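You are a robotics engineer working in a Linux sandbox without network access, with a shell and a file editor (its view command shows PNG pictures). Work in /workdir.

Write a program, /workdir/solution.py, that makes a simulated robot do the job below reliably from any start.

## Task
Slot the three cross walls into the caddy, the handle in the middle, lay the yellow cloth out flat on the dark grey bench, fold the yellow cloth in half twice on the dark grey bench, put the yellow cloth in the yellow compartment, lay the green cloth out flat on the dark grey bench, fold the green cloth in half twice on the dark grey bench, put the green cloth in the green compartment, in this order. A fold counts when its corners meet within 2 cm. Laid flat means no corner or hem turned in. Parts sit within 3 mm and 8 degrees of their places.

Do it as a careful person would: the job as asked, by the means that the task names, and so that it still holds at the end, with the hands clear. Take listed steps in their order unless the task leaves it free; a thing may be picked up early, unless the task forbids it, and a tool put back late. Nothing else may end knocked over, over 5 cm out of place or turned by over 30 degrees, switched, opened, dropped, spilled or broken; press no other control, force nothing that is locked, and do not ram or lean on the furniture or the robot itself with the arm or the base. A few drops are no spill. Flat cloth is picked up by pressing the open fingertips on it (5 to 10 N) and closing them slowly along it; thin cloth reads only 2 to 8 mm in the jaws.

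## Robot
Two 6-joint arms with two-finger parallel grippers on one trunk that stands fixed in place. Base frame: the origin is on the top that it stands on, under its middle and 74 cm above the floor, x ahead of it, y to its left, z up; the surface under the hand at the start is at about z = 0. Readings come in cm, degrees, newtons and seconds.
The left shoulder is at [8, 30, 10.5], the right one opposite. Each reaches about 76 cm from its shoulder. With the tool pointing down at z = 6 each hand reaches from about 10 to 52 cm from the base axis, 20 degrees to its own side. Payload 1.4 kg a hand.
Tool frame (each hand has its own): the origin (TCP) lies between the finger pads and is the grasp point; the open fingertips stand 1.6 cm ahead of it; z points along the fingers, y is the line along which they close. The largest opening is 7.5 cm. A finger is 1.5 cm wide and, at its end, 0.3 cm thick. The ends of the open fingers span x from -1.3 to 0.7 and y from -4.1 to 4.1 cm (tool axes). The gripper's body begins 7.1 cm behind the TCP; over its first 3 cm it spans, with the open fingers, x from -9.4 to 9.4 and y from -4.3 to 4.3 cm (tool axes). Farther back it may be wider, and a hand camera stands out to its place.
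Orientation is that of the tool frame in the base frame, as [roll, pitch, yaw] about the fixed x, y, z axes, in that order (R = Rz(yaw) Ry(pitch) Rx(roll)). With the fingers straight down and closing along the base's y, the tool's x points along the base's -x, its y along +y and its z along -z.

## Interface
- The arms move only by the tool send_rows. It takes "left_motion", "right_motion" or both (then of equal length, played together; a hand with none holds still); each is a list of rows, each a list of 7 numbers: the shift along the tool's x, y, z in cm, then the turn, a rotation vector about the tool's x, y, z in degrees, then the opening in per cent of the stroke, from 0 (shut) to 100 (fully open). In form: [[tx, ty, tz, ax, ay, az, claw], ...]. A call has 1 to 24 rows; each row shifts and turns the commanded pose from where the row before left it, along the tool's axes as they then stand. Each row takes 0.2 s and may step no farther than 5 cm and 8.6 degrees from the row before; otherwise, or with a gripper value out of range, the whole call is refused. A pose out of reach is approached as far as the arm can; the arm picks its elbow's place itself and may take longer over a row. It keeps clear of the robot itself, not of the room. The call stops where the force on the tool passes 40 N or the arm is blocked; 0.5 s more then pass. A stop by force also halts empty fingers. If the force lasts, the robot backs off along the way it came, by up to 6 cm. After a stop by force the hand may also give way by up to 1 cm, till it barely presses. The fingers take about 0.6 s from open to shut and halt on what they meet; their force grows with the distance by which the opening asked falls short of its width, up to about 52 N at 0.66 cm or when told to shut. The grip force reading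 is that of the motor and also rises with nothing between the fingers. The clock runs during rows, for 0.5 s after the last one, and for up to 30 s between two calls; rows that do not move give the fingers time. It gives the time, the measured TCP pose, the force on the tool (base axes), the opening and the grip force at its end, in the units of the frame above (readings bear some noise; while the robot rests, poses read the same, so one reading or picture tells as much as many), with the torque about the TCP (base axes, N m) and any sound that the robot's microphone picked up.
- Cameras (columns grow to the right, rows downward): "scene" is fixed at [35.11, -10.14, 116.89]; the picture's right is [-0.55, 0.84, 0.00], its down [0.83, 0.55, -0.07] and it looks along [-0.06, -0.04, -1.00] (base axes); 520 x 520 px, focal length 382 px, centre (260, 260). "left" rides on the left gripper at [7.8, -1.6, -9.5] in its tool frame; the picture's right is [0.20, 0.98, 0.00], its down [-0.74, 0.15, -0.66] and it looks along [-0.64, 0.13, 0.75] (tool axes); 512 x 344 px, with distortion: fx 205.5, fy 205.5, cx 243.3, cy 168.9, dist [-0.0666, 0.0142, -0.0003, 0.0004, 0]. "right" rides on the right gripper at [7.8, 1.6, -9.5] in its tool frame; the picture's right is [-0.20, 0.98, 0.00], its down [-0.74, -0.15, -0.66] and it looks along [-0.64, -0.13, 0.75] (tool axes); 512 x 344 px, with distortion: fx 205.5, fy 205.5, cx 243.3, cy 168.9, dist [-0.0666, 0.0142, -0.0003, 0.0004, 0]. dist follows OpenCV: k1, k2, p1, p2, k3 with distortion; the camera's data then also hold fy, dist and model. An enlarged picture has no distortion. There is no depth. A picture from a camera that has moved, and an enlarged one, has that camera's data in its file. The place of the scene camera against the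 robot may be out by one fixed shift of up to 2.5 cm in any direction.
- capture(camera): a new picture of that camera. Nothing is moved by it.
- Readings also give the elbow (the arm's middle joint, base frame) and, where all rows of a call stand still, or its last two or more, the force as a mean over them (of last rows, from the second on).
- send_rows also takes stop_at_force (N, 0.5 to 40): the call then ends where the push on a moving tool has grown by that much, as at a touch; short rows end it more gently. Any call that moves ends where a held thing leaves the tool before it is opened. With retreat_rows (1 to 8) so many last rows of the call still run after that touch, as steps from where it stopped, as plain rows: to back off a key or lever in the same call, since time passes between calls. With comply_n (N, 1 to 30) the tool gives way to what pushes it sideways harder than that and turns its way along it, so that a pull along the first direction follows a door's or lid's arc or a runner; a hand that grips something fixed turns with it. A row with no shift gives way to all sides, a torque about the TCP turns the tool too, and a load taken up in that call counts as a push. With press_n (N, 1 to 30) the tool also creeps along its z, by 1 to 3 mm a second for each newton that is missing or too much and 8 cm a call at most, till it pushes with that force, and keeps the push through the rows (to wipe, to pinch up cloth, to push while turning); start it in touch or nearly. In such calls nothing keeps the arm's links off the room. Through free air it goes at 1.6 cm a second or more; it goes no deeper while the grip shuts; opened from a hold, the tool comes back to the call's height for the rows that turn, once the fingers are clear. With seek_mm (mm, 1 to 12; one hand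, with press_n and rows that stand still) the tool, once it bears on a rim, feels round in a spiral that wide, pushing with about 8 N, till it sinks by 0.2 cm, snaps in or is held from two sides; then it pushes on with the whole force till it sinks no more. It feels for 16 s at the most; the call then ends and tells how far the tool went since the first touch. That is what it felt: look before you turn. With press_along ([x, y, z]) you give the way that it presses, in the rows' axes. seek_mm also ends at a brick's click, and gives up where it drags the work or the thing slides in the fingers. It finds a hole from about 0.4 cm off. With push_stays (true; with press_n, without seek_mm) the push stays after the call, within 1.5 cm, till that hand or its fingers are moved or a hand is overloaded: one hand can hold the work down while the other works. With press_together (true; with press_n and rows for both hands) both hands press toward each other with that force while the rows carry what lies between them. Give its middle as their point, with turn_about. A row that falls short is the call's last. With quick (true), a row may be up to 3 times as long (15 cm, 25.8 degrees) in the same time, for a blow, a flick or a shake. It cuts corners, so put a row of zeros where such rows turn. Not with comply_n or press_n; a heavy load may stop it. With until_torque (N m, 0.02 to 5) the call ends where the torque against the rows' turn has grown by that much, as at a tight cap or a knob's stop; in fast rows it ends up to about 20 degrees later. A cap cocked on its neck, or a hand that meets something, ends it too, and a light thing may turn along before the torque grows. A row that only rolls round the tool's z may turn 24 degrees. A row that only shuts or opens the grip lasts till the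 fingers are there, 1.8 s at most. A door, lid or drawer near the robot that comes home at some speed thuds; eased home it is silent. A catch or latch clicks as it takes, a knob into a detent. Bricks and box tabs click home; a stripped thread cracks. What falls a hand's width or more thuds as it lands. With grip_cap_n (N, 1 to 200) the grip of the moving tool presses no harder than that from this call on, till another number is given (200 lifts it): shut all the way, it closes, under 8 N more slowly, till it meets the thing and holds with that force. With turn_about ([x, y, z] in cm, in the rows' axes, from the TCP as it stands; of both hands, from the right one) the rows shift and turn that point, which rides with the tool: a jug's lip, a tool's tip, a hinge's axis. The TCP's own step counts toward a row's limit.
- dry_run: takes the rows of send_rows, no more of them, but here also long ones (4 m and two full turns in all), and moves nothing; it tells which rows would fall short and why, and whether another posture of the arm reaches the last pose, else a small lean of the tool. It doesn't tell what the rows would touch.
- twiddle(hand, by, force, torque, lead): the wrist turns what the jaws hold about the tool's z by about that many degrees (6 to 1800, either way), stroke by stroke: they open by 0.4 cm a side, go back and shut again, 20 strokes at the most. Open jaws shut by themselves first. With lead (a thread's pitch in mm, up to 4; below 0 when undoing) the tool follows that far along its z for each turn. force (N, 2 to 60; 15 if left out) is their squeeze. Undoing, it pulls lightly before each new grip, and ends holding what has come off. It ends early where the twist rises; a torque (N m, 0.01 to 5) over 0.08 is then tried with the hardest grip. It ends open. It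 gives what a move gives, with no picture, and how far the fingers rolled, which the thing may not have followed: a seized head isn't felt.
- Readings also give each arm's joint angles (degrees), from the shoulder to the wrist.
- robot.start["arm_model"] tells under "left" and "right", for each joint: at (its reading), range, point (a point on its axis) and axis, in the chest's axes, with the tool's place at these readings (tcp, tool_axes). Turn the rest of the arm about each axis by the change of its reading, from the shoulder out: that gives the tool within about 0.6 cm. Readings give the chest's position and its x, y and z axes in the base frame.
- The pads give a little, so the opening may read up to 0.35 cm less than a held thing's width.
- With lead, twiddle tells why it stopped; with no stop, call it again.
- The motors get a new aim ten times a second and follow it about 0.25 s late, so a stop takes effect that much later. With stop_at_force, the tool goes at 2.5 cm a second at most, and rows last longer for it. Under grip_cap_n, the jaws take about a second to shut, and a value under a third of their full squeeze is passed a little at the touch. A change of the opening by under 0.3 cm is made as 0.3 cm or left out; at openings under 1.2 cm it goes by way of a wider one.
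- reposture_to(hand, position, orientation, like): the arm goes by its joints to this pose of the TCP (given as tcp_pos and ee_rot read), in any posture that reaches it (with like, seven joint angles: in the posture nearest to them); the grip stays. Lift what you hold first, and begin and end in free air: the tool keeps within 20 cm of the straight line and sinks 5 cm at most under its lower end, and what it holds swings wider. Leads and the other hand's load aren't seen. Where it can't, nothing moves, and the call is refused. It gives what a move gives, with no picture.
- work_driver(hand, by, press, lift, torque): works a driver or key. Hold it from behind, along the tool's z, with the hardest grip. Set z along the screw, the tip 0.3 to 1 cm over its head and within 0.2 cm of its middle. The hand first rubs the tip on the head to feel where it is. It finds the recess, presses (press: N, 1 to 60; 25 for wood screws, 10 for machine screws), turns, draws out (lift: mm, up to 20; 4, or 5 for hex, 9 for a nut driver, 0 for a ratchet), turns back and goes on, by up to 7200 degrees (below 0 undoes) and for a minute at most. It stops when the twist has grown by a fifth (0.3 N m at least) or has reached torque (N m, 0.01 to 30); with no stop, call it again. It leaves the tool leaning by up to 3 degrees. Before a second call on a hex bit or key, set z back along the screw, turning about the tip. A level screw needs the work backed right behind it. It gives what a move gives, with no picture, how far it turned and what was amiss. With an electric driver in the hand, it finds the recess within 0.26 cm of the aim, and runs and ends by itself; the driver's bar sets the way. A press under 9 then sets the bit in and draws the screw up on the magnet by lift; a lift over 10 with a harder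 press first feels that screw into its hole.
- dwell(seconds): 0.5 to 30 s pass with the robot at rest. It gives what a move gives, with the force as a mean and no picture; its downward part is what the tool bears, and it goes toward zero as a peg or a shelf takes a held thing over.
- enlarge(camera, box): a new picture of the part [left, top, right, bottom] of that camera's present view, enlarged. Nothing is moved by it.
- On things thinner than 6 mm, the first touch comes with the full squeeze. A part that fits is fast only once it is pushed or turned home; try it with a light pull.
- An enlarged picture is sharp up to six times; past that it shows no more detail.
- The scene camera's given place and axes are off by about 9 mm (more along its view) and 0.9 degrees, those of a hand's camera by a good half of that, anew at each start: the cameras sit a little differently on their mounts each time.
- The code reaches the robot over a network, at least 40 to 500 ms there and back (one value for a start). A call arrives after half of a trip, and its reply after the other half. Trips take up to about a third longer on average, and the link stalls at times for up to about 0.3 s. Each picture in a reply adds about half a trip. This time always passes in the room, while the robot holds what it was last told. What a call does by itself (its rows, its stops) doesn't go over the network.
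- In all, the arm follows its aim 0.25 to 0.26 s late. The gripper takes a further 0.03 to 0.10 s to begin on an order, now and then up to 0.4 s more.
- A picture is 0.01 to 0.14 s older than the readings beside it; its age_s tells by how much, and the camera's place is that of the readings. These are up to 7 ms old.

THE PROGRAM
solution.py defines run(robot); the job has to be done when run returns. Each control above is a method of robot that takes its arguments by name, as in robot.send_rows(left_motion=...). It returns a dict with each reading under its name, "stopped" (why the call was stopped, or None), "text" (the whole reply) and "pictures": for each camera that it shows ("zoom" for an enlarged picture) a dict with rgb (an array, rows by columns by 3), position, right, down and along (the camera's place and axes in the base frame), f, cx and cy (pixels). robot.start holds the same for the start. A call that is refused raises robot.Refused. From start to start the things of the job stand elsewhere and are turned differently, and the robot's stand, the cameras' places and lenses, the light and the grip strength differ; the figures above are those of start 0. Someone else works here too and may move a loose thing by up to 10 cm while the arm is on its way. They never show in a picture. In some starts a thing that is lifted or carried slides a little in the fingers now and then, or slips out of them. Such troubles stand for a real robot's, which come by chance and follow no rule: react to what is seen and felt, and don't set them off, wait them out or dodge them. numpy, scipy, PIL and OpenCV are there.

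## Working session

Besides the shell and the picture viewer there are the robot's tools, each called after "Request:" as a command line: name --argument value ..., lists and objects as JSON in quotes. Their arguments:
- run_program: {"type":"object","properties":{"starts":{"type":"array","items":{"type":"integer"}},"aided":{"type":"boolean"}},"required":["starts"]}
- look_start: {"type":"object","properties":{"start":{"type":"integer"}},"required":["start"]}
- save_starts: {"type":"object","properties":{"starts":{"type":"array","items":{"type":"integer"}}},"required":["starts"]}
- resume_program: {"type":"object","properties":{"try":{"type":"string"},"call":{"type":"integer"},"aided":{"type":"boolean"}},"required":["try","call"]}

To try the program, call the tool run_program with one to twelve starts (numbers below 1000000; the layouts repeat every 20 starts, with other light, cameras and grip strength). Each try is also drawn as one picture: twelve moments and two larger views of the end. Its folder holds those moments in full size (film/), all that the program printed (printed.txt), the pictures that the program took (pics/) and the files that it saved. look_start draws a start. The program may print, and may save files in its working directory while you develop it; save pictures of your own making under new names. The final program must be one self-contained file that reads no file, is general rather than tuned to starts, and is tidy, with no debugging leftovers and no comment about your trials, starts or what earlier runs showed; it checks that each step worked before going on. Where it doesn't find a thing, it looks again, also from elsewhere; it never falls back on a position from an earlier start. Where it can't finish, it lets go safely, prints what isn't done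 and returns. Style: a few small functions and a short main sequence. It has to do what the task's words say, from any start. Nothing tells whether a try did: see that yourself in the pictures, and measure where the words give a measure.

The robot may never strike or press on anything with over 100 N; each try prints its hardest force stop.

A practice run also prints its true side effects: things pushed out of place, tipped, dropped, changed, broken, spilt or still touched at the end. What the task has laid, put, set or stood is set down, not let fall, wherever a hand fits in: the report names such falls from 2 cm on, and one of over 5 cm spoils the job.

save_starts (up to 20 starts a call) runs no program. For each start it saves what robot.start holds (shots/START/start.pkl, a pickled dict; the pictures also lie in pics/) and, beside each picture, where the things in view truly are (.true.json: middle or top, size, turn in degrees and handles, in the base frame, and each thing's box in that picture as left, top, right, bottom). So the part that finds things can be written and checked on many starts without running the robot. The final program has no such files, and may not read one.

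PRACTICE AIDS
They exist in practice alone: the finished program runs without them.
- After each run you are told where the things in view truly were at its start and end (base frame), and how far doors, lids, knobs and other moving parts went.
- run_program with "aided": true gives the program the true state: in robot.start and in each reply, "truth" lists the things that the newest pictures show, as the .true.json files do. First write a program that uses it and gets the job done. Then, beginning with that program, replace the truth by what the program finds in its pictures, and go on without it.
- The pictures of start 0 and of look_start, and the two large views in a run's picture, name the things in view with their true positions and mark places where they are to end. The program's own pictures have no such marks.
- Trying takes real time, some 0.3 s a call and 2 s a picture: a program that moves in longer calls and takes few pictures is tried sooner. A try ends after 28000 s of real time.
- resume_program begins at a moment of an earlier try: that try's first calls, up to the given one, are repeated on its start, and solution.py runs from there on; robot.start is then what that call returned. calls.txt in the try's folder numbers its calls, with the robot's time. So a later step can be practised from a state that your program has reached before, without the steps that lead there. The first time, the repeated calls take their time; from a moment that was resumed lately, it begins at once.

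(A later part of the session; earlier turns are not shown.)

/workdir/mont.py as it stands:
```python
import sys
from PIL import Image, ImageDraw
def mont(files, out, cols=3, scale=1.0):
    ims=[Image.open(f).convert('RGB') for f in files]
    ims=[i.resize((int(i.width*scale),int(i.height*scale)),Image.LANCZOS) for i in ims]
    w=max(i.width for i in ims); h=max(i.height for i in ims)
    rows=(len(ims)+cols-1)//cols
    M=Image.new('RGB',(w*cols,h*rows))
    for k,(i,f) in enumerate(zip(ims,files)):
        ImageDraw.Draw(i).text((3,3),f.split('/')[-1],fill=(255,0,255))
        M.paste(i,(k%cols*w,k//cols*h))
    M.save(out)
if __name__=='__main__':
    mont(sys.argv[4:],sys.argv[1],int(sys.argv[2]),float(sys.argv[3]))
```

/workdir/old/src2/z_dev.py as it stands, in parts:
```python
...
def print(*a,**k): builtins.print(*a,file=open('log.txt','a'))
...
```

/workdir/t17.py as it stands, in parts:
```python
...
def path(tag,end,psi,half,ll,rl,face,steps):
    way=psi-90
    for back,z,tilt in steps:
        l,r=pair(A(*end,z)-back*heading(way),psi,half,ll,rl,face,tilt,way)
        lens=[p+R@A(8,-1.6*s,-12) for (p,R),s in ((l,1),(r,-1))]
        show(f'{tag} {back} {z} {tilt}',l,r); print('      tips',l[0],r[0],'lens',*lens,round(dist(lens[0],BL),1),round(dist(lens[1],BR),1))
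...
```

View /tmp/m1.png

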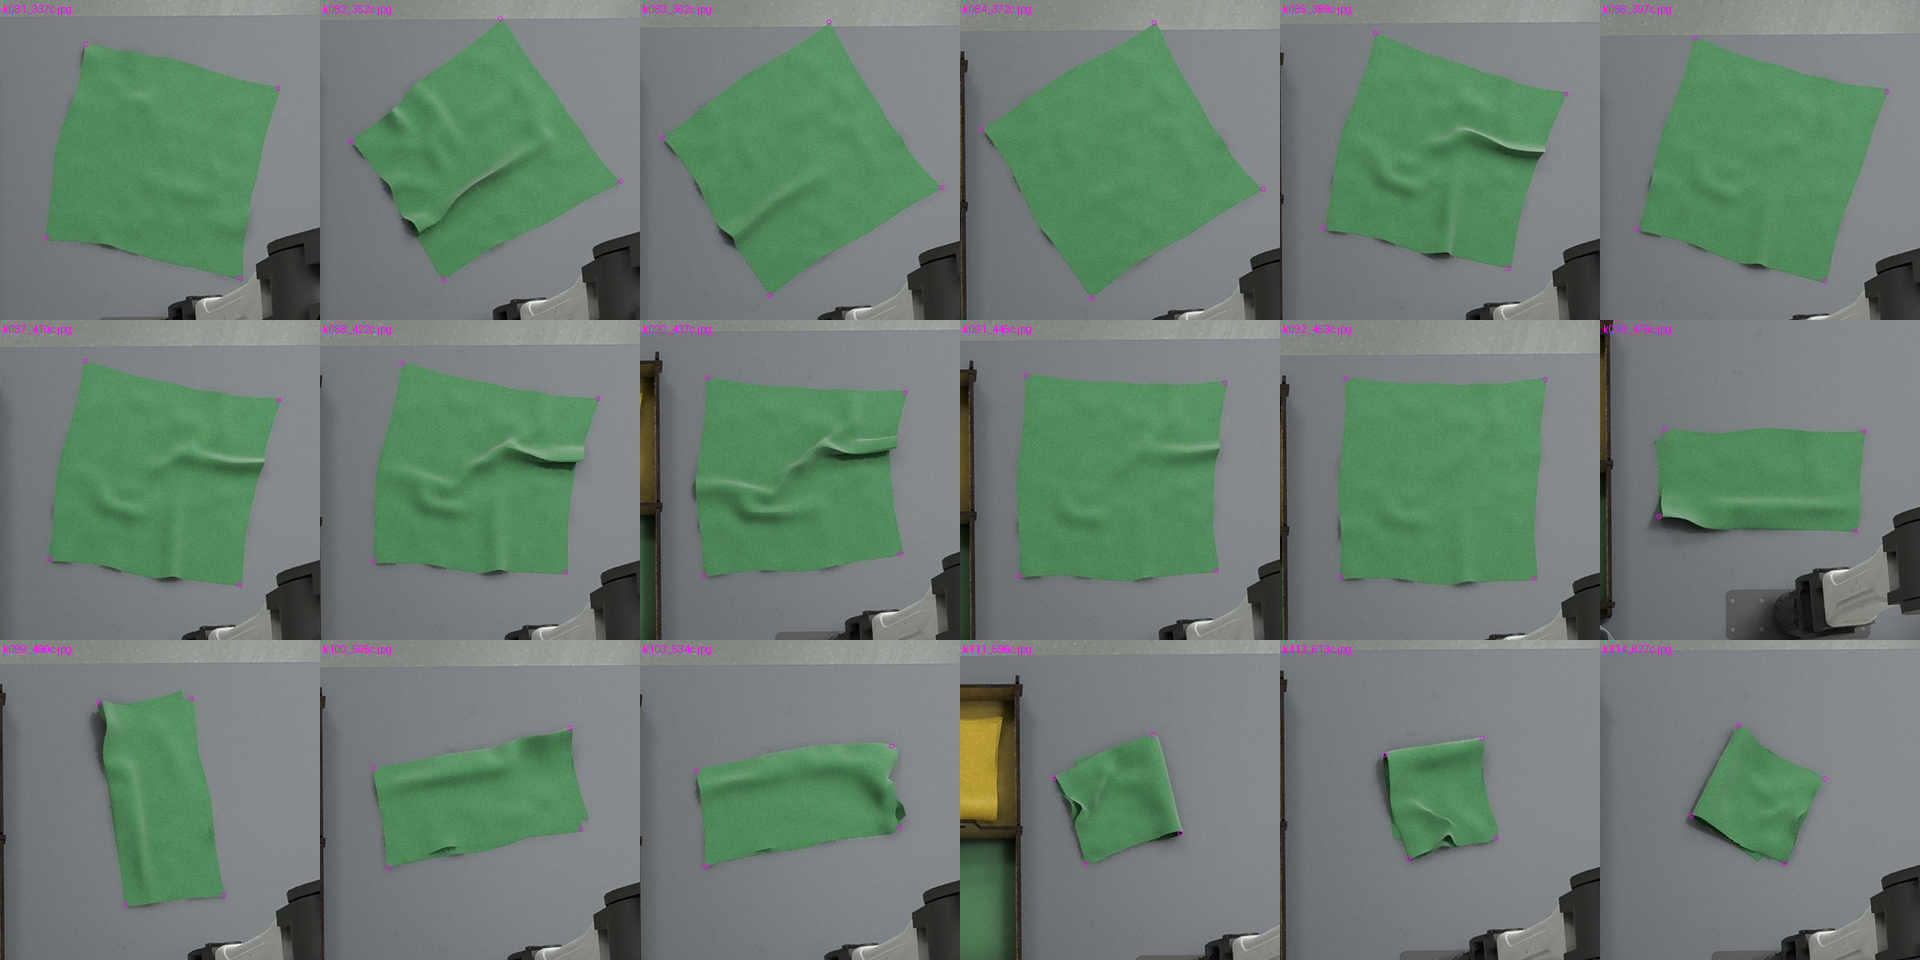

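```bash
cd /workdir; cat > an24.py <<'E'
import re,glob,sys,json,numpy as np
np.set_printoptions(precision=1,suppress=True,linewidth=220,sign=' ')
for r in sys.argv[1:]:
  for f in sorted(glob.glob(f'runs/{r}_start*/rec.jsonl')):
    R=[json.loads(l) for l in open(f)]
    for col in ('yellow','green'):
        T={x['tag']:x for x in R if x['stage']=='twice' and x['colour']==col}
        if 'done' not in T: continue
        P0=np.array(T['before']['P']); o=np.argsort(P0[:,0]); near,far=o[:2],o[2:]
        near=near[np.argsort(-P0[near,0])]; Pd=np.array(T['down']['P']); far=far[np.argsort(Pd[far,2])]
        out=f"{f[14:17]}{col[0]} w{T['pinched']['w'][1]:.2f}"
        P=np.array(T['done']['P']); m=P[near].mean(0); m[2]=0
        out+=f" nearshift {(Pd[near].mean(0)-P0[near].mean(0))[:2]} {(P[near].mean(0)-Pd[near].mean(0))[:2]} tip {np.array(T['down']['tips'][1])-Pd[near].mean(0)*[1,1,0]} n {P[near[0]]-m} {P[near[1]]-m} lo {P[far[0]]-m} hi {P[far[1]]-m}"
        D=max(np.linalg.norm(a-b) for a in P for b in P); D2=max(np.linalg.norm((a-b)[:2]) for a in P for b in P)
        I=[x for x in R if x['stage']=='in' and x['colour']==col and x['tag']=='done']
        E=max(np.linalg.norm(a-b) for a in np.array(I[-1]['P']) for b in np.array(I[-1]['P'])) if I else 0
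        print(out,f"D {D:.1f} {D2:.1f} end {E:.1f}")
E
python3 an24.py 081
```

```text
164y w0.54 nearshift [-0.8  0.1] [ 0.1 -0.2] tip [ 3.7  4.3  1.5] n [ 0.3  0.4  0.1] [-0.3 -0.4  0.2] lo [-0.2  0.5  0.5] hi [-1.   0.2  0.3] D 1.3 1.3 end 1.3
164g w0.57 nearshift [-0.9  0.2] [-0.  -0.1] tip [ 3.7  4.1  1.5] n [ 0.3  0.5  0.1] [-0.3 -0.5  0.2] lo [ 0.2  0.4  0.9] hi [-0.9  0.   0.4] D 1.3 1.3 end 1.6
165y w0.32 nearshift [-0.9  0.2] [ 0.2 -0.3] tip [ 3.6  3.9  1.6] n [ 0.3  0.4  0.1] [-0.3 -0.4  0.2] lo [-0.8  0.4  0.7] hi [-1.5  0.2  0.3] D 1.8 1.8 end 1.2
165g w0.35 nearshift [ 0.9 -1.6] [ 0.  -0.1] tip [ 2.5  4.5  1.2] n [ 0.1  0.5  0.1] [-0.1 -0.5  0.2] lo [-1.2  1.1  1.1] hi [-2.1  0.9  0.7] D 2.4 2.4 end 1.3
166y w0.32 nearshift [-0.4  0.1] [ 0.1 -0.1] tip [ 2.9  2.1  1.6] n [ 0.9  2.3  0. ] [-0.9 -2.3  0.1] lo [-2.2 -1.3  0.2] hi [ 0.2 -1.9  0.2] D 5.0 5.0 end 2.1
166g w0.31 nearshift [-0.3  0. ] [ 0.1 -0.2] tip [ 3.4  3.4  1.8] n [ 0.4  0.3  0.1] [-0.4 -0.3  0.2] lo [-1.1  0.4  0.6] hi [-1.5  0.1  0.3] D 2.0 2.0 end 1.2
167y w0.36 nearshift [-0.8  0.3] [ 0.1 -0.1] tip [ 3.5  3.7  1.7] n [ 0.2  0.4  0.1] [-0.2 -0.4  0.2] lo [-0.5  0.5  1.1] hi [-1.3  0.   0.4] D 1.6 1.6 end 1.5
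167g w0.34 nearshift [-0.3 -0.2] [ 0.  0.] tip [ 3.1  4.   1.6] n [ 0.4  0.3  0.1] [-0.4 -0.3  0.2] lo [-0.6  0.5  1.2] hi [-1.8  0.3  0.7] D 2.3 2.2 end 2.6
168y w0.32 nearshift [-0.3 -0. ] [ 0.  0.] tip [ 3.6  4.2  1.6] n [ 0.4  0.3  0.1] [-0.4 -0.3  0.2] lo [-0.2  0.4  1. ] hi [-1.   0.2  0.6] D 1.5 1.4 end 1.4
168g w1.12 nearshift [-2.2 -0.2] [ 0. -0.] tip [ 4.4  4.6  1.4] n [ 0.8  0.1  0.1] [-0.8 -0.1  0.1] lo [16.7 -3.8  0.1] hi [-0.9  1.8  0.3] D 18.4 18.4 end 0.0
169y w0.35 nearshift [-0.8  0.2] [ 0.2 -0.3] tip [ 3.4  3.9  1.7] n [ 0.4  0.3  0.1] [-0.4 -0.3  0.1] lo [-0.7  0.6  0.9] hi [-1.6  0.3  0.2] D 2.0 2.0 end 1.4
169g w0.35 nearshift [-0.6  0.2] [-0.3  0.1] tip [ 3.6  4.1  1.5] n [ 0.4  0.3  0.1] [-0.4 -0.3  0.2] lo [-0.2  1.   1.2] hi [-1.1  0.7  0.7] D 1.7 1.6 end 1.7
170y w0.42 nearshift [-0.8  0.2] [ 0.2 -0.3] tip [ 3.5  3.8  1.9] n [ 0.1  0.4  0.1] [-0.1 -0.4  0.2] lo [ 0.   0.3  0.5] hi [-0.7 -0.2  0.3] D 1.1 1.1 end 1.0
170g w0.40 nearshift [ 0.2 -0.5] [ 0.2 -0.2] tip [ 3.7  3.5  1.9] n [ 0.1  0.5  0.1] [-0.1 -0.5  0.2] lo [-0.1  0.4  1.3] hi [-1.2  0.1  0.6] D 1.5 1.4 end 1.6
172y w0.50 nearshift [-0.5  0. ] [ 0.1 -0. ] tip [ 3.3  4.1  1.7] n [ 0.5  0.2  0.1] [-0.5 -0.2  0.1] lo [-0.5  0.6  0.7] hi [-1.3  0.1  0.4] D 1.8 1.8 end 1.5
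172g w0.22 nearshift [ 0.2 -0.2] [ 0.1 -0.2] tip [ 2.8  3.1  1.6] n [ 0.8  0.3  0.1] [-0.8 -0.3  0.1] lo [-1.3 -0.8  0.1] hi [-1.3  0.5  0.6] D 2.4 2.4 end 2.9
173y w0.32 nearshift [-0.2  0.1] [-0.1  0. ] tip [ 3.6  3.7  1.4] n [ 0.2  0.5  0.1] [-0.2 -0.5  0.2] lo [-0.   0.4  1. ] hi [-0.7  0.   0.5] D 1.2 1.0 end 1.2
173g w0.84 nearshift [-0. -0.] [ 0.  -0.1] tip [ 3.   4.4  1.9] n [ 0.5  0.2  0.1] [-0.5 -0.2  0.2] lo [-1.5  1.3  0.9] hi [-2.1  1.   0.1] D 2.7 2.7 end 2.4
174y w0.39 nearshift [-0.4 -0. ] [-0.1  0.1] tip [ 3.3  4.7  1.5] n [ 0.3  0.3  0.1] [-0.3 -0.3  0.2] lo [-0.3  0.8  0.8] hi [-1.1  0.6  0.5] D 1.5 1.4 end 1.3
174g w0.62 nearshift [ 1.9 -1.9] [ 0.  0.] tip [ 2.2  5.1  1.3] n [ 0.1  0.6  0.1] [-0.1 -0.6  0.2] lo [-1.1  1.3  1.1] hi [-2.2  1.3  0.7] D 2.9 2.9 end 1.4
175y w0.37 nearshift [-0.5 -0. ] [ 0.  0.] tip [ 3.1  4.5  1.6] n [ 0.3  0.4  0.1] [-0.3 -0.4  0.2] lo [-0.3  0.5  0.9] hi [-1.3  0.3  0.3] D 1.6 1.6 end 1.4
175g w0.31 nearshift [-0.3 -0.1] [-0.  0.] tip [ 3.3  4.7  1.7] n [ 0.2  0.5  0.1] [-0.2 -0.5  0.2] lo [-0.5  1.   0.9] hi [-1.3  0.9  0.8] D 1.8 1.7 end 1.3
```

```bash
cd /workdir; for s in 165 174 170; do sed -n '/## green_twice/,/## green_in/p' runs/081_start$s/log.txt | grep "hem\|sight\|pinched  w\|down  \|before\|see" | cut -c1-190|tail -12; done; python3 - <<'E'
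import glob,os,re
fs=[]
for s in (165,174,170,175):
    L=sorted(glob.glob(f'/workdir/runs/081_start{s}/k*'),key=lambda f:int(os.path.basename(f)[1:4]))
    i=[k for k,f in enumerate(L) if f.endswith('dor.jpg')][-1]
    fs+=L[i-3:i+1]
os.system('cd /workdir; python3 mont.py /tmp/m1.png 4 .85 '+' '.join(fs))
E
```

```text
  see green at [ 32.73 -26.19] -181.3 size [14.59 28.71] area 387 bow [-0.   -0.06] sides [27.56 14.   27.46 13.88] fill [0.28 0.27 0.33 0.28] TRUE open 0.53 top 1.4 d [ 0.4  0.9 27.7 27.8 2
   hem [-0.19 -0.51] hidden False held True
   before   w [0.   4.99] d [ 0.4  0.8 27.4 27.5 27.8 27.9] P [-14.1  -7.    0.2] [13.7 -6.9  0.1] [13.8 -6.5  0.1] [-13.7  -6.2   0. ]
   pinched  w [0.   0.35] d [ 0.8  0.9 23.9 24.3 24.7 25.1] P [-14.1  -7.    0.2] [11.  -6.6  0.5] [10.2 -6.4  0.1] [-13.7  -6.2   0. ]
   hem [-1.11 -0.7 ] hidden False held False
   sight6   w [0.   0.35] d [ 0.9  1.  16.4 16.6 17.3 17.4] P [-13.9  -8.    0.2] [ 1.2 -7.   8.7] [ 0.5 -6.8  8.2] [-13.8  -6.9   0.1]
   hem [-1.19 -0.5 ] hidden False held False
   sight2.5 w [0.   0.35] d [ 0.9  1.   9.3  9.5 10.1 10.3] P [-13.9  -8.    0.2] [-6.3 -6.1  6.8] [-6.9 -5.9  6.2] [-13.8  -6.9   0.1]
   hem [-1.13 -0.21] hidden False held True
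   sight1.5 w [0.   0.35] d [0.9 1.  4.3 4.9 5.  5.6] P [-14.1  -7.9   0.1] [-9.7 -5.9  2.8] [-10.3  -5.7   2.2] [-13.8  -6.9   0.1]
   down     w [0.   0.35] d [0.9 1.  2.8 3.4 3.6 4.1] P [-13.1  -8.7   0.2] [-9.8 -7.1  1.8] [-10.4  -6.9   1.1] [-12.8  -7.7   0.1]
  see green at [ 31.8 -18.4] -90.0 size [15.  15.4] area 207 bow [ 0.05 -0.31] sides [13.8  13.76 13.61 14.57] fill [0.3  0.29 0.31 0.32] TRUE open 0.29 top 1.9 d [1.  1.  1.7 2.1 2.3 2.4] c
  see green at [ 32.71 -25.91] -181.8 size [14.45 28.47] area 383 bow [ 0.03 -0.01] sides [27.57 13.78 27.37 13.8 ] fill [0.28 0.29 0.3  0.29] TRUE open 0.53 top 1.3 d [ 0.2  0.8 27.4 27.5 2
   hem [-0.21 -0.49] hidden False held True
   before   w [0.   4.99] d [ 0.2  0.8 27.  27.1 27.5 27.6] P [-13.9  -6.9   0.2] [13.7 -6.9  0.1] [13.8 -6.7  0.1] [-13.4  -6.3   0. ]
   pinched  w [0.   0.62] d [ 0.8  0.9 23.5 24.  24.2 24.7] P [-13.7  -6.9   0.2] [11.1 -6.5  0.6] [10.3 -6.3  0.1] [-13.2  -6.3   0. ]
   hem [-0.37 -1.4 ] hidden False held False
   sight6   w [0.   0.55] d [ 0.9  1.2 15.8 15.9 16.6 16.7] P [-13.1  -8.    0.2] [ 1.2 -6.7  8.8] [ 0.6 -6.7  8.1] [-13.   -6.8   0.1]
   hem [-1.07 -1.09] hidden False held False
   sight2.5 w [0.   0.55] d [0.9 1.2 8.5 8.8 9.3 9.5] P [-13.1  -8.    0.2] [-6.5 -6.   6.7] [-6.8 -5.9  5.9] [-13.   -6.8   0.1]
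   hem [-1.07 -0.8 ] hidden False held True
   sight1.5 w [0.   0.55] d [0.9 1.1 3.6 4.2 4.3 4.8] P [-13.2  -7.9   0.2] [-9.8 -5.8  2.8] [-10.1  -5.7   2. ] [-13.   -6.8   0.1]
   down     w [0.   0.55] d [0.9 1.2 2.5 3.2 3.3 3.8] P [-11.8  -9.1   0.2] [-9.1 -6.9  1.9] [-9.6 -6.8  1.1] [-11.6  -7.9   0.1]
  see green at [ 31.8 -19.2] -90.0 size [15.  15.8] area 207 bow [-0.04 -0.38] sides [13.72 13.7  13.5  14.65] fill [0.28 0.31 0.31 0.3 ] TRUE open 0.28 top 1.9 d [1.2 1.3 1.6 2.3 2.5 2.9] c
  see green at [ 32.11 -26.03] -178.3 size [14.5  28.26] area 379 bow [-0.04  0.03] sides [27.79 13.38 26.78 13.55] fill [0.29 0.31 0.33 0.26] TRUE open 0.52 top 1.4 d [ 0.5  1.  28.  28.  2
   hem [-0.59 -0.13] hidden False held True
   before   w [0.   5.04] d [ 0.5  1.  27.7 27.7 27.8 27.9] P [-13.8  -7.    0.4] [14.  -6.5  0.1] [14.  -6.   0.1] [-13.7  -6.1   0. ]
   pinched  w [0.  0.4] d [ 0.9  1.  23.8 23.9 24.6 24.7] P [-13.8  -7.    0.3] [10.9 -6.4  0.6] [10.1 -6.2  0.2] [-13.7  -6.1   0. ]
   hem [-0.89 -0.9 ] hidden False held True
   sight6   w [0.   0.38] d [ 0.9  1.2 16.7 16.8 17.5 17.6] P [-13.5  -7.7   0.2] [ 1.6 -7.1  9.2] [ 0.9 -6.9  8.7] [-13.4  -6.5   0.1]
   hem [0.11 0.2 ] hidden False held True
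   sight2.5 w [0.   0.38] d [ 0.9  1.2 10.1 10.2 11.  11.1] P [-13.5  -7.7   0.2] [-5.  -6.9  7.2] [-5.6 -6.7  6.5] [-13.4  -6.5   0.1]
   hem [0.11 0.2 ] hidden False held True
   sight1.5 w [0.   0.38] d [1.  1.1 4.9 5.2 5.8 6. ] P [-13.6  -7.6   0.2] [-8.6 -6.8  3.3] [-9.2 -6.5  2.6] [-13.4  -6.5   0.1]
   down     w [0.   0.38] d [0.9 1.1 4.  4.3 4.9 5.1] P [-13.6  -7.6   0.2] [-9.2 -6.6  2.6] [-9.9 -6.4  2. ] [-13.4  -6.5   0.1]
  see green at [ 31.  -18.8] -90.0 size [14.2 14.6] area 195 bow [0.15 0.19] sides [13.9  13.77 12.9  13.91] fill [0.29 0.32 0.32 0.3 ] TRUE open 0.27 top 2.3 d [1.1 1.2 1.3 1.3 1.4 1.5] cor
```

View /tmp/m1.png

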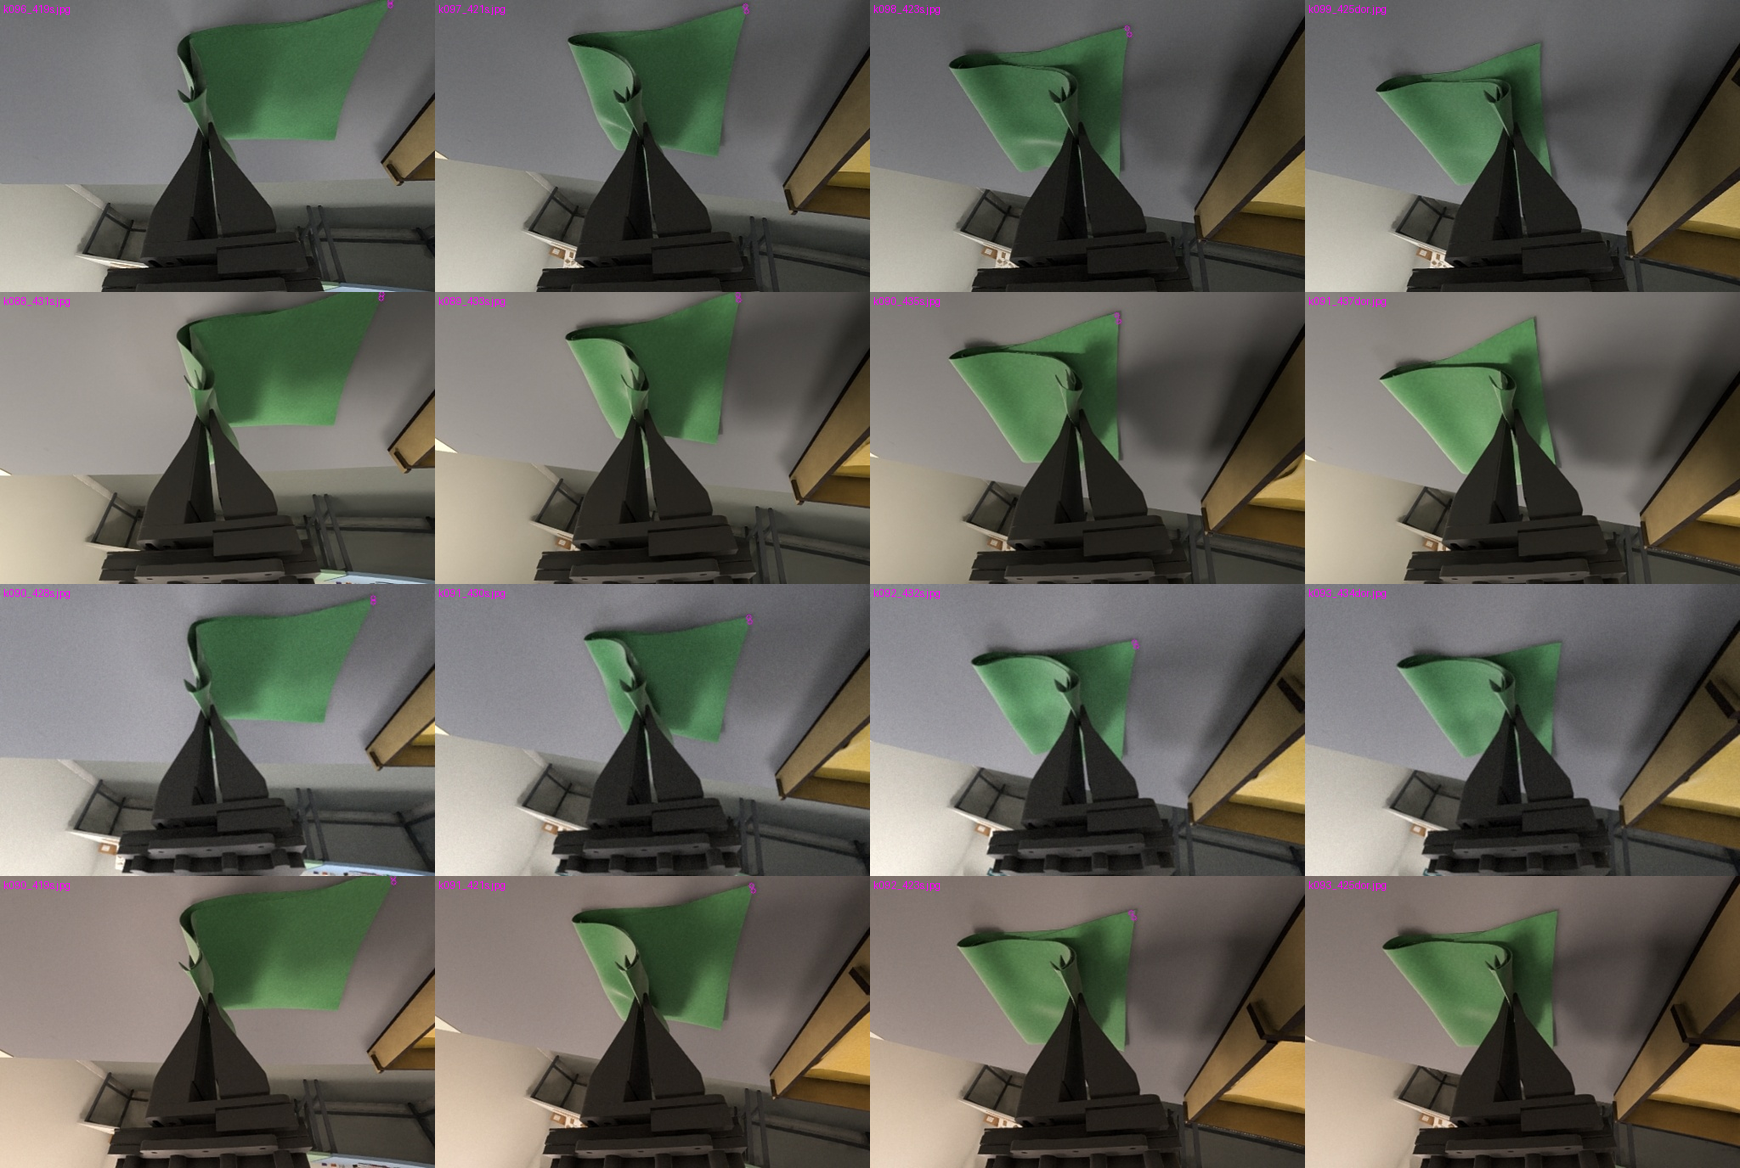

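```bash
cd /workdir; cat > an25.py <<'E'
import re,glob,sys,json,numpy as np
np.set_printoptions(precision=1,suppress=True,linewidth=220,sign=' ')
for r in sys.argv[1:]:
  for f in sorted(glob.glob(f'runs/{r}_start*/rec.jsonl')):
    R=[json.loads(l) for l in open(f)]
    for i,x in enumerate(R):
        if x['tag']=='done' and i and R[i-1]['tag'] in('pinched','hung','down','lifted') and x.get('stage') in('once',None) :
            p=[y for y in R[:i] if y['tag']=='pinched'][-1]
            P0,P=np.array(p['P']),np.array(x['P']); D=sorted(np.linalg.norm(a-b) for k,a in enumerate(P) for b in P[:k])
            if D[2]<15: continue
            o=np.argsort(np.arctan2(P0[:,1],P0[:,0]))
            print(f[5:17],x['colour'][0],p['w'],np.array(D[:2]),'x0',P0[o,0],'x',P[o,0],x['top'],x['par'],'***' if D[1]>1.4 else '')
E
python3 an25.py 07{0,1,2,3,4,5,6,7,8,9} 081 | cut -c1-200; grep -h "PAR twice" runs/081_start{165,174,170}/log.txt
```

```text
070_start60/ y [0.18, 0.31] [ 0.4  1. ] x0 [-10.7  10.8  12.8 -11.2] x [-0.6  0.3 -0.2 -0.6] 1.6 {'lead': 0} 
070_start60/ g [0.18, 0.18] [ 0.5  1.9] x0 [-12.8  11.4  11.8 -12.3] x [-3.4 -1.5 -1.3 -1.6] 1.9 {'lead': 0} ***
070_start61/ y [0.18, 0.3] [ 0.8  1.2] x0 [ -9.5  11.2  12.4 -11.8] x [-1.7 -2.4 -0.3 -0.4] 2.4 {'lead': 0} 
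070_start61/ g [0.18, 0.22] [ 0.1  1. ] x0 [-11.2  13.2  10.4 -10.9] x [-1.7 -0.7 -2.6 -2.6] 2.6 {'lead': 0} 
070_start62/ y [0.23, 0.16] [ 1.3  3.5] x0 [-10.8   9.6  12.2 -11.8] x [-4.3 -3.4 -0.7 -0.8] 2.1 {'lead': 0} ***
070_start62/ g [0.23, 0.14] [ 0.5  1.7] x0 [ -9.3  11.8  12.4 -11.7] x [-2.2 -0.5 -0.8 -0.8] 1.7 {'lead': 0} ***
070_start63/ y [0.17, 0.19] [ 1.  2.] x0 [ -8.9  15.1  13.3 -10.8] x [ 1.   1.2 -1.6 -3.4] 3.2 {'lead': 0} ***
070_start63/ g [0.18, 0.18] [ 1.7  1.9] x0 [-9.9 14.5 11.8 -9. ] x [-0.8  1.1 -2.1 -0.4] 2.0 {'lead': 0} ***
070_start64/ y [0.23, 0.17] [  1.4  11. ] x0 [-10.9   9.8  12.6 -11.6] x [-8.6 -3.6 -0.3 -0.7] 2.7 {'lead': 0} ***
070_start64/ g [0.23, 0.17] [ 0.4  1.8] x0 [-11.5  12.8  12.8 -11.5] x [-2.5 -0.7 -0.1 -0.4] 2.1 {'lead': 0} ***
070_start65/ y [0.18, 0.18] [ 0.6  3.5] x0 [-11.2  13.   12.4 -11.8] x [-4.5 -1.  -0.5 -0.6] 2.6 {'lead': 0} ***
070_start65/ g [0.22, 0.18] [ 1.1  2.3] x0 [ -8.1  12.   13.2 -11.1] x [ 0.  -1.5  0.2 -0.1] 1.9 {'lead': 0} ***
070_start66/ y [0.17, 0.38] [ 0.8  1. ] x0 [-11.3  11.4  12.5 -11.6] x [-2.  -2.1 -0.4 -0.5] 2.3 {'lead': 0} 
070_start66/ g [0.17, 0.2] [ 0.3  4.9] x0 [-10.7  11.3  12.5 -11.8] x [-7.  -2.3 -0.3 -0.5] 2.3 {'lead': 0} ***
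070_start67/ y [0.19, 0.2] [ 1.5  3.2] x0 [ -9.6  11.8  12.4 -11.7] x [-1.  -3.9 -0.6 -0.7] 3.1 {'lead': 0} ***
070_start67/ g [0.22, 0.19] [ 1.6  4. ] x0 [-10.8  12.8  13.7 -10.4] x [ 2.2 -0.9  0.8  0.6] 1.7 {'lead': 0} ***
070_start68/ y [0.22, 0.22] [ 2.3  5.4] x0 [-10.8   9.8  12.5 -11.8] x [-3.1 -3.3 -1.8 -7.1] 2.0 {'lead': 0} ***
070_start68/ g [0.18, 0.13] [ 2.7  5.1] x0 [-11.7  12.4  12.3 -12. ] x [-5.7 -0.7 -2.2 -4.7] 2.2 {'lead': 0} ***
070_start69/ y [0.22, 0.22] [ 0.6  0.9] x0 [-11.3  12.8  12.4 -11.5] x [-1.4 -1.  -0.3 -0.7] 1.6 {'lead': 0} 
070_start69/ g [0.19, 0.32] [ 1.1  1.6] x0 [ -9.2  10.9  12.3 -11.8] x [-2.  -3.  -0.5 -0.8] 2.6 {'lead': 0} ***
070_start72/ y [0.18, 0.18] [ 0.8  0.9] x0 [-11.1  12.9  12.4 -11.6] x [-0.8 -1.1 -0.5 -1.1] 1.5 {'lead': 0} 
070_start72/ g [0.22, 0.18] [ 0.1  2.1] x0 [-10.8  13.   13.4 -10.3] x [-0.2 -0.1 -2.5 -4.6] 3.1 {'lead': 0} ***
070_start73/ y [0.19, 0.13] [ 0.7  3.1] x0 [ -9.4  12.6  12.5 -11.6] x [-2.4  0.8 -0.9 -1.4] 2.0 {'lead': 0} ***
072_start80/ y [0.18, 0.2] [ 0.2  1. ] x0 [-11.1  12.7  12.8 -11.3] x [-1.8 -0.8 -0.2 -0.3] 1.3 {'opening': 5.2, 'bias': -0.15} 
072_start81/ y [0.29, 0.19] [ 0.6  0.8] x0 [-10.3  13.5  12.8 -11.3] x [-0.6  0.   0.2 -0.3] 1.6 {'opening': 5.2, 'bias': -0.15} 
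072_start82/ y [0.16, 0.19] [ 0.3  1.1] x0 [-11.2  12.6  12.4 -11.7] x [-2.  -1.  -0.4 -0.7] 1.4 {'opening': 5.2, 'bias': -0.15} 
072_start82/ g [0.19, 0.19] [ 0.4  1. ] x0 [-11.3  12.4  12.6 -11.9] x [-2.2 -1.3 -0.6 -1. ] 1.4 {'opening': 4.6, 'bias': -0.15} 
072_start84/ y [0.17, 0.2] [ 0.2  1.1] x0 [-11.3  12.6  12.4 -11.7] x [-2.1 -1.  -0.4 -0.6] 1.4 {'opening': 5.2, 'bias': 0.1} 
072_start84/ g [0.17, 0.17] [ 0.6  0.9] x0 [-10.6  12.7  12.1 -12.2] x [-1.9 -1.2 -0.9 -1.5] 1.6 {'opening': 5.2, 'bias': -0.15} 
072_start85/ y [0.23, 0.23] [ 0.2  1. ] x0 [-11.2  12.6  12.3 -11.7] x [-2.  -1.2 -0.6 -0.8] 1.3 {'opening': 5.2, 'bias': -0.15} 
072_start85/ g [0.23, 0.2] [ 0.4  0.9] x0 [-10.1  13.6  13.1 -11.1] x [-0.9 -0.1  0.2 -0.2] 1.4 {'opening': 5.2, 'bias': 0.1} 
072_start86/ y [0.18, 0.16] [  1.7  10.1] x0 [ -7.3  12.9  12.8 -11.6] x [-10.7  -0.8  -0.4  -0.7] 1.9 {'opening': 5.2, 'bias': -0.15} ***
072_start86/ g [0.18, 0.18] [ 0.1  0.9] x0 [-11.4  12.4  12.3 -11.9] x [-2.1 -1.3 -0.9 -0.9] 1.2 {'opening': 5.2, 'bias': 0.1} 
072_start87/ y [0.21, 0.19] [ 0.4  1. ] x0 [-12.2  11.5  12.  -12.1] x [-2.9 -2.1 -0.5 -0.9] 1.5 {'opening': 5.2, 'bias': -0.15} 
072_start88/ y [0.22, 0.18] [ 0.3  0.8] x0 [-11.6  12.3  12.  -12. ] x [-2.3 -1.6 -0.4 -0.7] 1.5 {'opening': 5.2, 'bias': 0.1} 
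072_start88/ g [0.18, 0.22] [ 0.6  0.6] x0 [-11.7  12.2  12.6 -11.6] x [-1.9 -1.5 -1.9 -2.2] 2.2 {'opening': 5.2, 'bias': -0.15} 
072_start89/ y [0.18, 0.23] [ 0.5  0.9] x0 [-11.   12.8  12.5 -11.9] x [-1.3 -0.7 -0.8 -1.2] 1.4 {'opening': 4.6, 'bias': 0.1} 
072_start89/ g [0.21, 0.23] [ 0.3  1. ] x0 [-10.8  12.9  12.5 -11.7] x [-1.6 -0.7 -0.7 -1. ] 1.4 {'opening': 4.6, 'bias': -0.15} 
072_start90/ y [0.18, 0.26] [ 0.5  0.9] x0 [-11.3  12.5  12.4 -11.7] x [-1.9 -1.1 -0.6 -1.1] 1.5 {'opening': 5.2, 'bias': -0.15} 
072_start90/ g [0.18, 0.18] [ 0.3  0.9] x0 [-11.5  12.3  11.9 -12.2] x [-2.1 -1.4 -1.3 -1.6] 1.5 {'opening': 4.6, 'bias': 0.1} 
072_start91/ y [0.18, 0.19] [ 0.4  0.9] x0 [-11.2  12.6  12.5 -11.6] x [-1.8 -1.  -0.  -0.3] 1.3 {'opening': 5.2, 'bias': 0.1} 
072_start91/ g [0.18, 0.23] [ 0.3  1. ] x0 [-11.6  12.   12.5 -11.7] x [-2.3 -1.4 -0.3 -0.6] 1.4 {'opening': 4.6, 'bias': -0.15} 
074_start103 y [0.18, 0.18] [ 1.2  3.6] x0 [-11.7  12.3  12.5 -11.7] x [-3.6 -1.5  0.1 -0.9] 1.7 {'lean': 18, 'bias': 0} ***
074_start105 y [0.22, 0.19] [ 0.2  0.9] x0 [-11.2  12.6  12.2 -12. ] x [-1.8 -1.1 -0.7 -0.9] 1.4 {'lean': 18, 'bias': 0} 
074_start105 g [0.19, 0.19] [ 0.4  0.9] x0 [-10.9  12.7  12.4 -11.8] x [-1.9 -1.2 -0.6 -1. ] 1.4 {'lean': 18, 'bias': 0} 
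074_start106 y [0.19, 0.19] [ 0.4  1. ] x0 [-11.4  12.5  12.2 -12. ] x [-2.3 -1.4 -0.7 -1. ] 1.3 {'lean': 5, 'bias': 0} 
074_start110 y [0.19, 0.19] [ 0.4  0.9] x0 [-11.4  12.4  12.3 -11.8] x [-1.9 -1.2 -0.5 -0.9] 1.5 {'lean': 18, 'bias': 0} 
074_start112 y [0.17, 0.17] [ 0.8  0.9] x0 [-10.3  13.5  12.8 -11.4] x [-0.4  0.  -0.1 -0.9] 1.6 {'lean': 18, 'bias': 0} 
074_start113 y [0.17, 0.2] [ 0.3  0.9] x0 [-12.   11.7  11.4 -12.8] x [-2.5 -1.7 -1.6 -1.9] 1.3 {'lean': 5, 'bias': 0} 
074_start113 g [0.17, 0.2] [ 0.4  0.5] x0 [-12.4  11.3  11.9 -11.9] x [-2.1 -2.1 -1.6 -1.7] 1.8 {'lean': 5, 'bias': 0} 
074_start114 y [0.18, 0.18] [ 0.4  0.8] x0 [-11.8  12.   12.6 -11.5] x [-2.  -1.3 -0.2 -0.6] 1.4 {'lean': 18, 'bias': 0} 
074_start114 g [0.18, 0.18] [ 0.2  1. ] x0 [-11.3  12.4  12.3 -11.8] x [-1.9 -1.  -0.3 -0.4] 1.3 {'lean': 5, 'bias': 0} 
074_start115 y [0.17, 0.17] [ 0.5  1.1] x0 [-11.3  12.6  12.8 -11.4] x [-1.9 -0.8  0.3 -0.1] 1.5 {'lean': 18, 'bias': 0} 
074_start116 y [0.2, 0.17] [ 0.3  0.9] x0 [-11.4  12.4  12.3 -12.1] x [-1.8 -1.2 -0.8 -1.1] 1.4 {'lean': 18, 'bias': 0} 
074_start117 y [0.19, 0.22] [ 0.2  0.8] x0 [-10.9  12.6  12.  -12.2] x [-1.6 -1.1 -0.9 -1.1] 1.4 {'lean': 18, 'bias': 0} 
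074_start118 y [0.16, 0.16] [ 0.5  0.9] x0 [-11.3  12.5  12.2 -12. ] x [-1.7 -1.  -0.8 -1.3] 1.4 {'lean': 18, 'bias': 0} 
074_start119 y [0.19, 0.19] [ 0.2  1. ] x0 [-11.3  12.6  12.4 -11.8] x [-2.1 -1.1 -0.6 -0.8] 1.3 {'lean': 5, 'bias': 0} 
074_start119 g [0.19, 0.19] [ 0.6  0.9] x0 [-11.5  12.3  12.5 -11.7] x [-2.  -1.2 -0.6 -1.2] 1.6 {'lean': 5, 'bias': 0} 
075_start120 y [0.16, 0.19] [ 0.3  1. ] x0 [-11.2  12.7  12.2 -12.1] x [-1.8 -0.8 -0.8 -1.1] 1.3 {'lean': 5, 'bias': 0} 
075_start121 y [0.19, 0.19] [ 0.2  1. ] x0 [-11.1  12.8  12.4 -11.6] x [-1.5 -0.5 -0.1 -0.3] 1.3 {'lean': 5, 'bias': 0} 
075_start122 y [0.19, 0.19] [ 0.3  1. ] x0 [-11.4  12.5  12.1 -12. ] x [-1.8 -1.  -0.9 -1.2] 1.5 {'lean': 5, 'bias': 0} 
075_start123 y [0.24, 0.21] [ 0.5  0.6] x0 [-11.9  11.8  11.9 -12.1] x [-2.2 -2.2 -0.7 -0.9] 1.4 {'lean': 18, 'bias': 0} 
075_start124 y [0.22, 0.18] [ 0.1  0.9] x0 [-11.1  12.9  12.6 -11.4] x [-1.6 -0.8 -0.1 -0.1] 1.2 {'lean': 18, 'bias': 0} 
075_start125 y [0.18, 0.18] [ 0.2  0.9] x0 [-10.4  13.5  12.7 -11.6] x [-1.  -0.3 -0.3 -0.5] 1.4 {'lean': 18, 'bias': 0} 
075_start126 y [0.18, 0.18] [ 0.3  0.9] x0 [-11.3  12.6  12.7 -11.6] x [-1.7 -1.1 -0.  -0.3] 1.4 {'lean': 18, 'bias': 0} 
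075_start127 y [0.19, 0.19] [ 0.3  1. ] x0 [-11.7  12.3  12.3 -11.8] x [-2.7 -1.7 -0.4 -0.7] 1.4 {'lean': 5, 'bias': 0} 
075_start128 y [0.18, 0.18] [ 0.5  0.7] x0 [-11.   12.7  12.2 -11.8] x [-1.5 -1.  -0.7 -1.1] 1.3 {'lean': 18, 'bias': 0} 
075_start129 y [0.19, 0.22] [ 0.4  0.8] x0 [-11.1  12.5  12.  -12.1] x [-1.6 -0.9 -1.2 -1.6] 1.5 {'lean': 18, 'bias': 0} 
075_start130 y [0.19, 0.19] [ 0.4  0.8] x0 [-11.6  12.2  12.2 -11.9] x [-2.  -1.4 -0.8 -1.2] 1.5 {'lean': 18, 'bias': 0} 
075_start131 y [0.18, 0.22] [ 0.3  0.9] x0 [-11.6  12.3  12.4 -12.1] x [-1.6 -1.  -0.8 -1.1] 1.5 {'lean': 18, 'bias': 0} 
079_start132 y [0.19, 0.19] [ 0.8  1. ] x0 [-11.5  12.1  12.6 -11.9] x [-1.9 -1.7 -0.9 -1.8] 1.7 {'shift': 1.8, 'open': 3, 'z': 1.2} 
079_start132 g [0.19, 0.24] [ 0.2  0.8] x0 [-12.9  10.9  11.8 -12.1] x [-2.6 -2.8 -1.4 -2.2] 1.8 {'shift': 2.6, 'open': 3, 'z': 1.2} 
079_start133 y [0.18, 0.21] [ 0.7  1.2] x0 [-10.6  12.7  12.3 -12.1] x [-2.  -1.  -0.7 -1.4] 1.6 {'shift': 1.8, 'open': 3, 'z': 1.2} 
079_start134 y [0.22, 0.18] [ 0.2  0.9] x0 [-11.4  12.4  12.3 -11.8] x [-1.9 -1.  -0.5 -0.4] 1.3 {'shift': 0.8, 'open': 3, 'z': 1.2} 
079_start134 g [0.18, 0.22] [ 0.4  0.9] x0 [-11.7  12.   12.2 -11.9] x [-2.3 -1.5 -0.7 -1.1] 1.4 {'shift': 1.2, 'open': 1.6, 'z': 1.2} 
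079_start135 y [0.19, 0.21] [ 0.2  1.1] x0 [-11.2  12.5  12.5 -11.7] x [-2.1 -1.  -0.1 -0.1] 1.4 {'shift': 1.8, 'open': 3, 'z': 1.2} 
079_start135 g [0.2, 0.19] [ 0.2  1. ] x0 [ -9.7  14.1  13.3 -10.7] x [-0.5  0.5  0.8  0.7] 1.5 {'shift': 0.8, 'open': 3, 'z': 1.2} 
079_start136 y [0.19, 0.22] [ 0.7  0.9] x0 [-10.9  12.9  12.1 -12.1] x [-1.4 -0.9 -0.6 -1.3] 1.6 {'shift': 0.8, 'open': 3, 'z': 1.2} 
079_start136 g [0.19, 0.19] [ 0.4  0.9] x0 [-10.7  13.2  12.8 -11.3] x [-1.5 -0.7  0.1 -0.3] 1.4 {'shift': 0.8, 'open': 3, 'z': 1.2} 
079_start137 y [0.18, 0.22] [ 0.2  0.9] x0 [-11.6  12.1  12.3 -12. ] x [-2.3 -1.4 -0.8 -0.9] 1.5 {'shift': 1.2, 'open': 1.6, 'z': 1.2} 
079_start137 g [0.21, 0.18] [ 0.3  0.9] x0 [-11.   12.9  12.4 -12. ] x [-1.4 -0.8 -0.7 -1. ] 1.4 {'shift': 1.8, 'open': 3, 'z': 1.2} 
079_start138 y [0.22, 0.19] [ 0.2  1. ] x0 [-11.4  12.4  12.5 -11.6] x [-2.1 -1.1 -0.7 -0.7] 1.5 {'shift': 0.8, 'open': 3, 'z': 1.2} 
079_start138 g [0.19, 0.19] [ 0.4  0.9] x0 [-11.1  12.7  12.3 -11.8] x [-1.8 -1.  -0.5 -0.9] 1.3 {'shift': 0.8, 'open': 3, 'z': 1.2} 
079_start139 y [0.2, 0.2] [ 0.4  1. ] x0 [-11.2  12.6  12.1 -11.9] x [-1.7 -0.8 -0.9 -1.3] 1.5 {'shift': 1.2, 'open': 1.6, 'z': 1.2} 
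079_start139 g [0.21, 0.21] [ 0.3  0.9] x0 [-11.5  12.2  12.  -11.9] x [-1.7 -1.  -0.9 -1.2] 1.4 {'shift': 2.6, 'open': 3, 'z': 1.2} 
079_start141 y [0.2, 0.23] [ 0.1  1. ] x0 [-11.7  12.1  11.9 -12.2] x [-2.2 -1.2 -0.8 -0.9] 1.4 {'shift': 1.2, 'open': 1.6, 'z': 1.2} 
079_start141 g [0.17, 0.2] [ 0.5  1.1] x0 [-11.4  12.2  12.  -12.2] x [-2.5 -1.5 -0.6 -1. ] 1.5 {'shift': 2.6, 'open': 3, 'z': 1.2} 
079_start142 y [0.18, 0.18] [ 0.8  1.1] x0 [-11.9  12.1  12.4 -11.8] x [-2.2 -1.4 -0.6 -1.3] 1.6 {'shift': 1.2, 'open': 1.6, 'z': 1.2} 
079_start142 g [0.18, 0.18] [ 0.4  0.9] x0 [-11.3  12.4  12.3 -11.8] x [-2.4 -1.7 -0.6 -1. ] 1.5 {'shift': 2.6, 'open': 3, 'z': 1.2} 
081_start164 y [0.18, 0.18] [ 0.3  1. ] x0 [-11.   12.8  12.6 -11.7] x [-1.4 -0.7 -0.3 -0.6] 1.3 {} 
081_start164 g [0.21, 0.18] [ 0.3  1.1] x0 [-10.7  13.   12.3 -11.7] x [-1.5 -0.5 -0.4 -0.7] 1.5 {} 
081_start165 y [0.18, 0.21] [ 0.2  0.9] x0 [-11.2  12.7  12.3 -11.9] x [-1.8 -0.9 -0.9 -1.1] 1.4 {} 
081_start165 g [0.21, 0.18] [ 0.4  0.9] x0 [-11.5  12.2  12.3 -11.8] x [-2.3 -1.6 -0.5 -0.9] 1.4 {} 
081_start166 y [0.2, 0.14] [ 0.6  5.6] x0 [-12.2  12.3  12.8 -11.3] x [-6.1 -1.1 -0.1 -0.1] 1.6 {} ***
081_start166 g [0.18, 0.22] [ 0.2  1. ] x0 [-10.6  13.2  13.2 -11.1] x [-1.1 -0.4  0.2  0. ] 1.3 {} 
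081_start167 y [0.19, 0.19] [ 0.4  0.9] x0 [-11.2  12.6  12.4 -11.6] x [-2.1 -1.4  0.  -0.4] 1.5 {} 
081_start167 g [0.22, 0.19] [ 0.4  0.9] x0 [-11.2  12.5  12.2 -11.9] x [-2.  -1.2 -0.5 -0.8] 1.4 {} 
081_start168 y [0.18, 0.22] [ 0.5  0.9] x0 [-11.3  12.6  13.3 -11.1] x [-1.8 -1.2  0.3 -0.1] 1.6 {} 
081_start168 g [0.22, 0.22] [ 0.9  1.1] x0 [-11.4  12.5  12.5 -11.9] x [-1.5 -1.5 -1.2 -1.9] 1.3 {} 
081_start169 y [0.19, 0.22] [ 0.5  0.9] x0 [-11.4  12.4  12.1 -11.9] x [-2.  -1.3 -0.8 -1.3] 1.6 {} 
081_start169 g [0.19, 0.22] [ 0.6  0.9] x0 [-11.1  12.7  11.9 -12.1] x [-1.5 -0.9 -0.7 -1.3] 1.6 {} 
081_start170 y [0.2, 0.18] [ 0.3  0.9] x0 [-11.3  12.4  12.3 -11.9] x [-2.2 -1.4 -0.7 -0.9] 1.3 {} 
081_start170 g [0.2, 0.2] [ 0.4  1. ] x0 [-11.9  11.9  12.4 -11.6] x [-2.8 -1.9 -0.1 -0.5] 1.5 {} 
081_start171 y [0.18, 0.22] [ 0.4  1. ] x0 [-11.7  12.2  12.  -12.2] x [-2.4 -1.4 -1.  -1. ] 1.2 {} 
081_start172 y [0.2, 0.24] [ 0.5  0.8] x0 [-11.2  12.4  12.1 -12. ] x [-1.6 -1.3 -0.9 -1.4] 1.5 {} 
081_start172 g [0.2, 0.2] [ 1.2  2. ] x0 [ -9.8  13.6  12.3 -11.6] x [-0.9 -0.6 -1.5 -3.1] 3.4 {} ***
081_start173 y [0.21, 0.21] [ 0.4  1. ] x0 [-10.5  13.1  12.  -12.1] x [-1.3 -0.4 -0.7 -1. ] 1.4 {} 
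081_start173 g [0.21, 0.21] [ 1.4  1.6] x0 [-11.4  12.1  11.3 -11.5] x [-2.  -1.6 -0.8 -1.9] 1.9 {} ***
081_start174 y [0.2, 0.2] [ 0.3  0.8] x0 [-11.5  12.1  12.2 -12. ] x [-1.6 -1.  -0.8 -1.1] 1.4 {} 
081_start174 g [0.2, 0.2] [ 0.2  0.8] x0 [-10.9  12.6  11.9 -12.1] x [-1.4 -0.7 -0.8 -1. ] 1.2 {} 
081_start175 y [0.16, 0.21] [ 0.1  1. ] x0 [-12.2  11.6  12.  -12.2] x [-3.  -2.  -0.6 -0.6] 1.3 {} 
081_start175 g [0.18, 0.19] [ 0.5  1. ] x0 [-11.3  12.5  12.1 -12. ] x [-2.  -1.  -0.4 -0.6] 1.4 {} 
PAR twice {'cap': 200}
PAR twice {'cap': 200}
PAR twice {'cap': 200}
PAR twice {'cap': 10}
PAR twice {'cap': 200}
PAR twice {'cap': 200}
```

```bash
cd /workdir; python3 - <<'E'
import glob,json,numpy as np,collections
np.set_printoptions(precision=1,suppress=True,linewidth=220,sign=' ')
for f in sorted(glob.glob('runs/0[5-7]*_start*/rec.jsonl')):
    R=[json.loads(l) for l in open(f)]
    for i,x in enumerate(R):
        if x['tag']=='pinched' and x.get('stage')=='twice' and x['par'].get('depth',9)<4:
            nx=R[i+1] if i+1<len(R) else x
            print(f[5:17],x['colour'][0],x['par'],x['w'],nx['tag'],np.sort(np.array(nx['P'])[:,2]),np.sort(np.array(nx['P'])[:,0]))
E
grep -c "span" runs/*/log.txt | grep -v ":0" | tr '\n' ' '
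```

```text
runs/062_start32/log.txt:47 runs/062_start33/log.txt:11 runs/062_start40/log.txt:18 runs/062_start45/log.txt:15 runs/062_start48/log.txt:8 runs/062_start49/log.txt:32 runs/062_start52/log.txt:26 runs/062_start53/log.txt:15 runs/070_start60/log.txt:23 runs/070_start61/log.txt:32 runs/070_start62/log.txt:12 runs/070_start63/log.txt:7 runs/070_start64/log.txt:32 runs/070_start65/log.txt:6 runs/070_start66/log.txt:15 runs/070_start67/log.txt:25 runs/070_start68/log.txt:31 runs/070_start69/log.txt:18 runs/070_start72/log.txt:6 runs/070_start73/log.txt:37 runs/079_start133/log.txt:25 runs/079_start140/log.txt:12 runs/081_start168/log.txt:2 runs/081_start171/log.txt:11 runs/081_start173/log.txt:3 Traceback (most recent call last):
  File "<stdin>", line 6, in <module>
AttributeError: 'NoneType' object has no attribute 'get'
```

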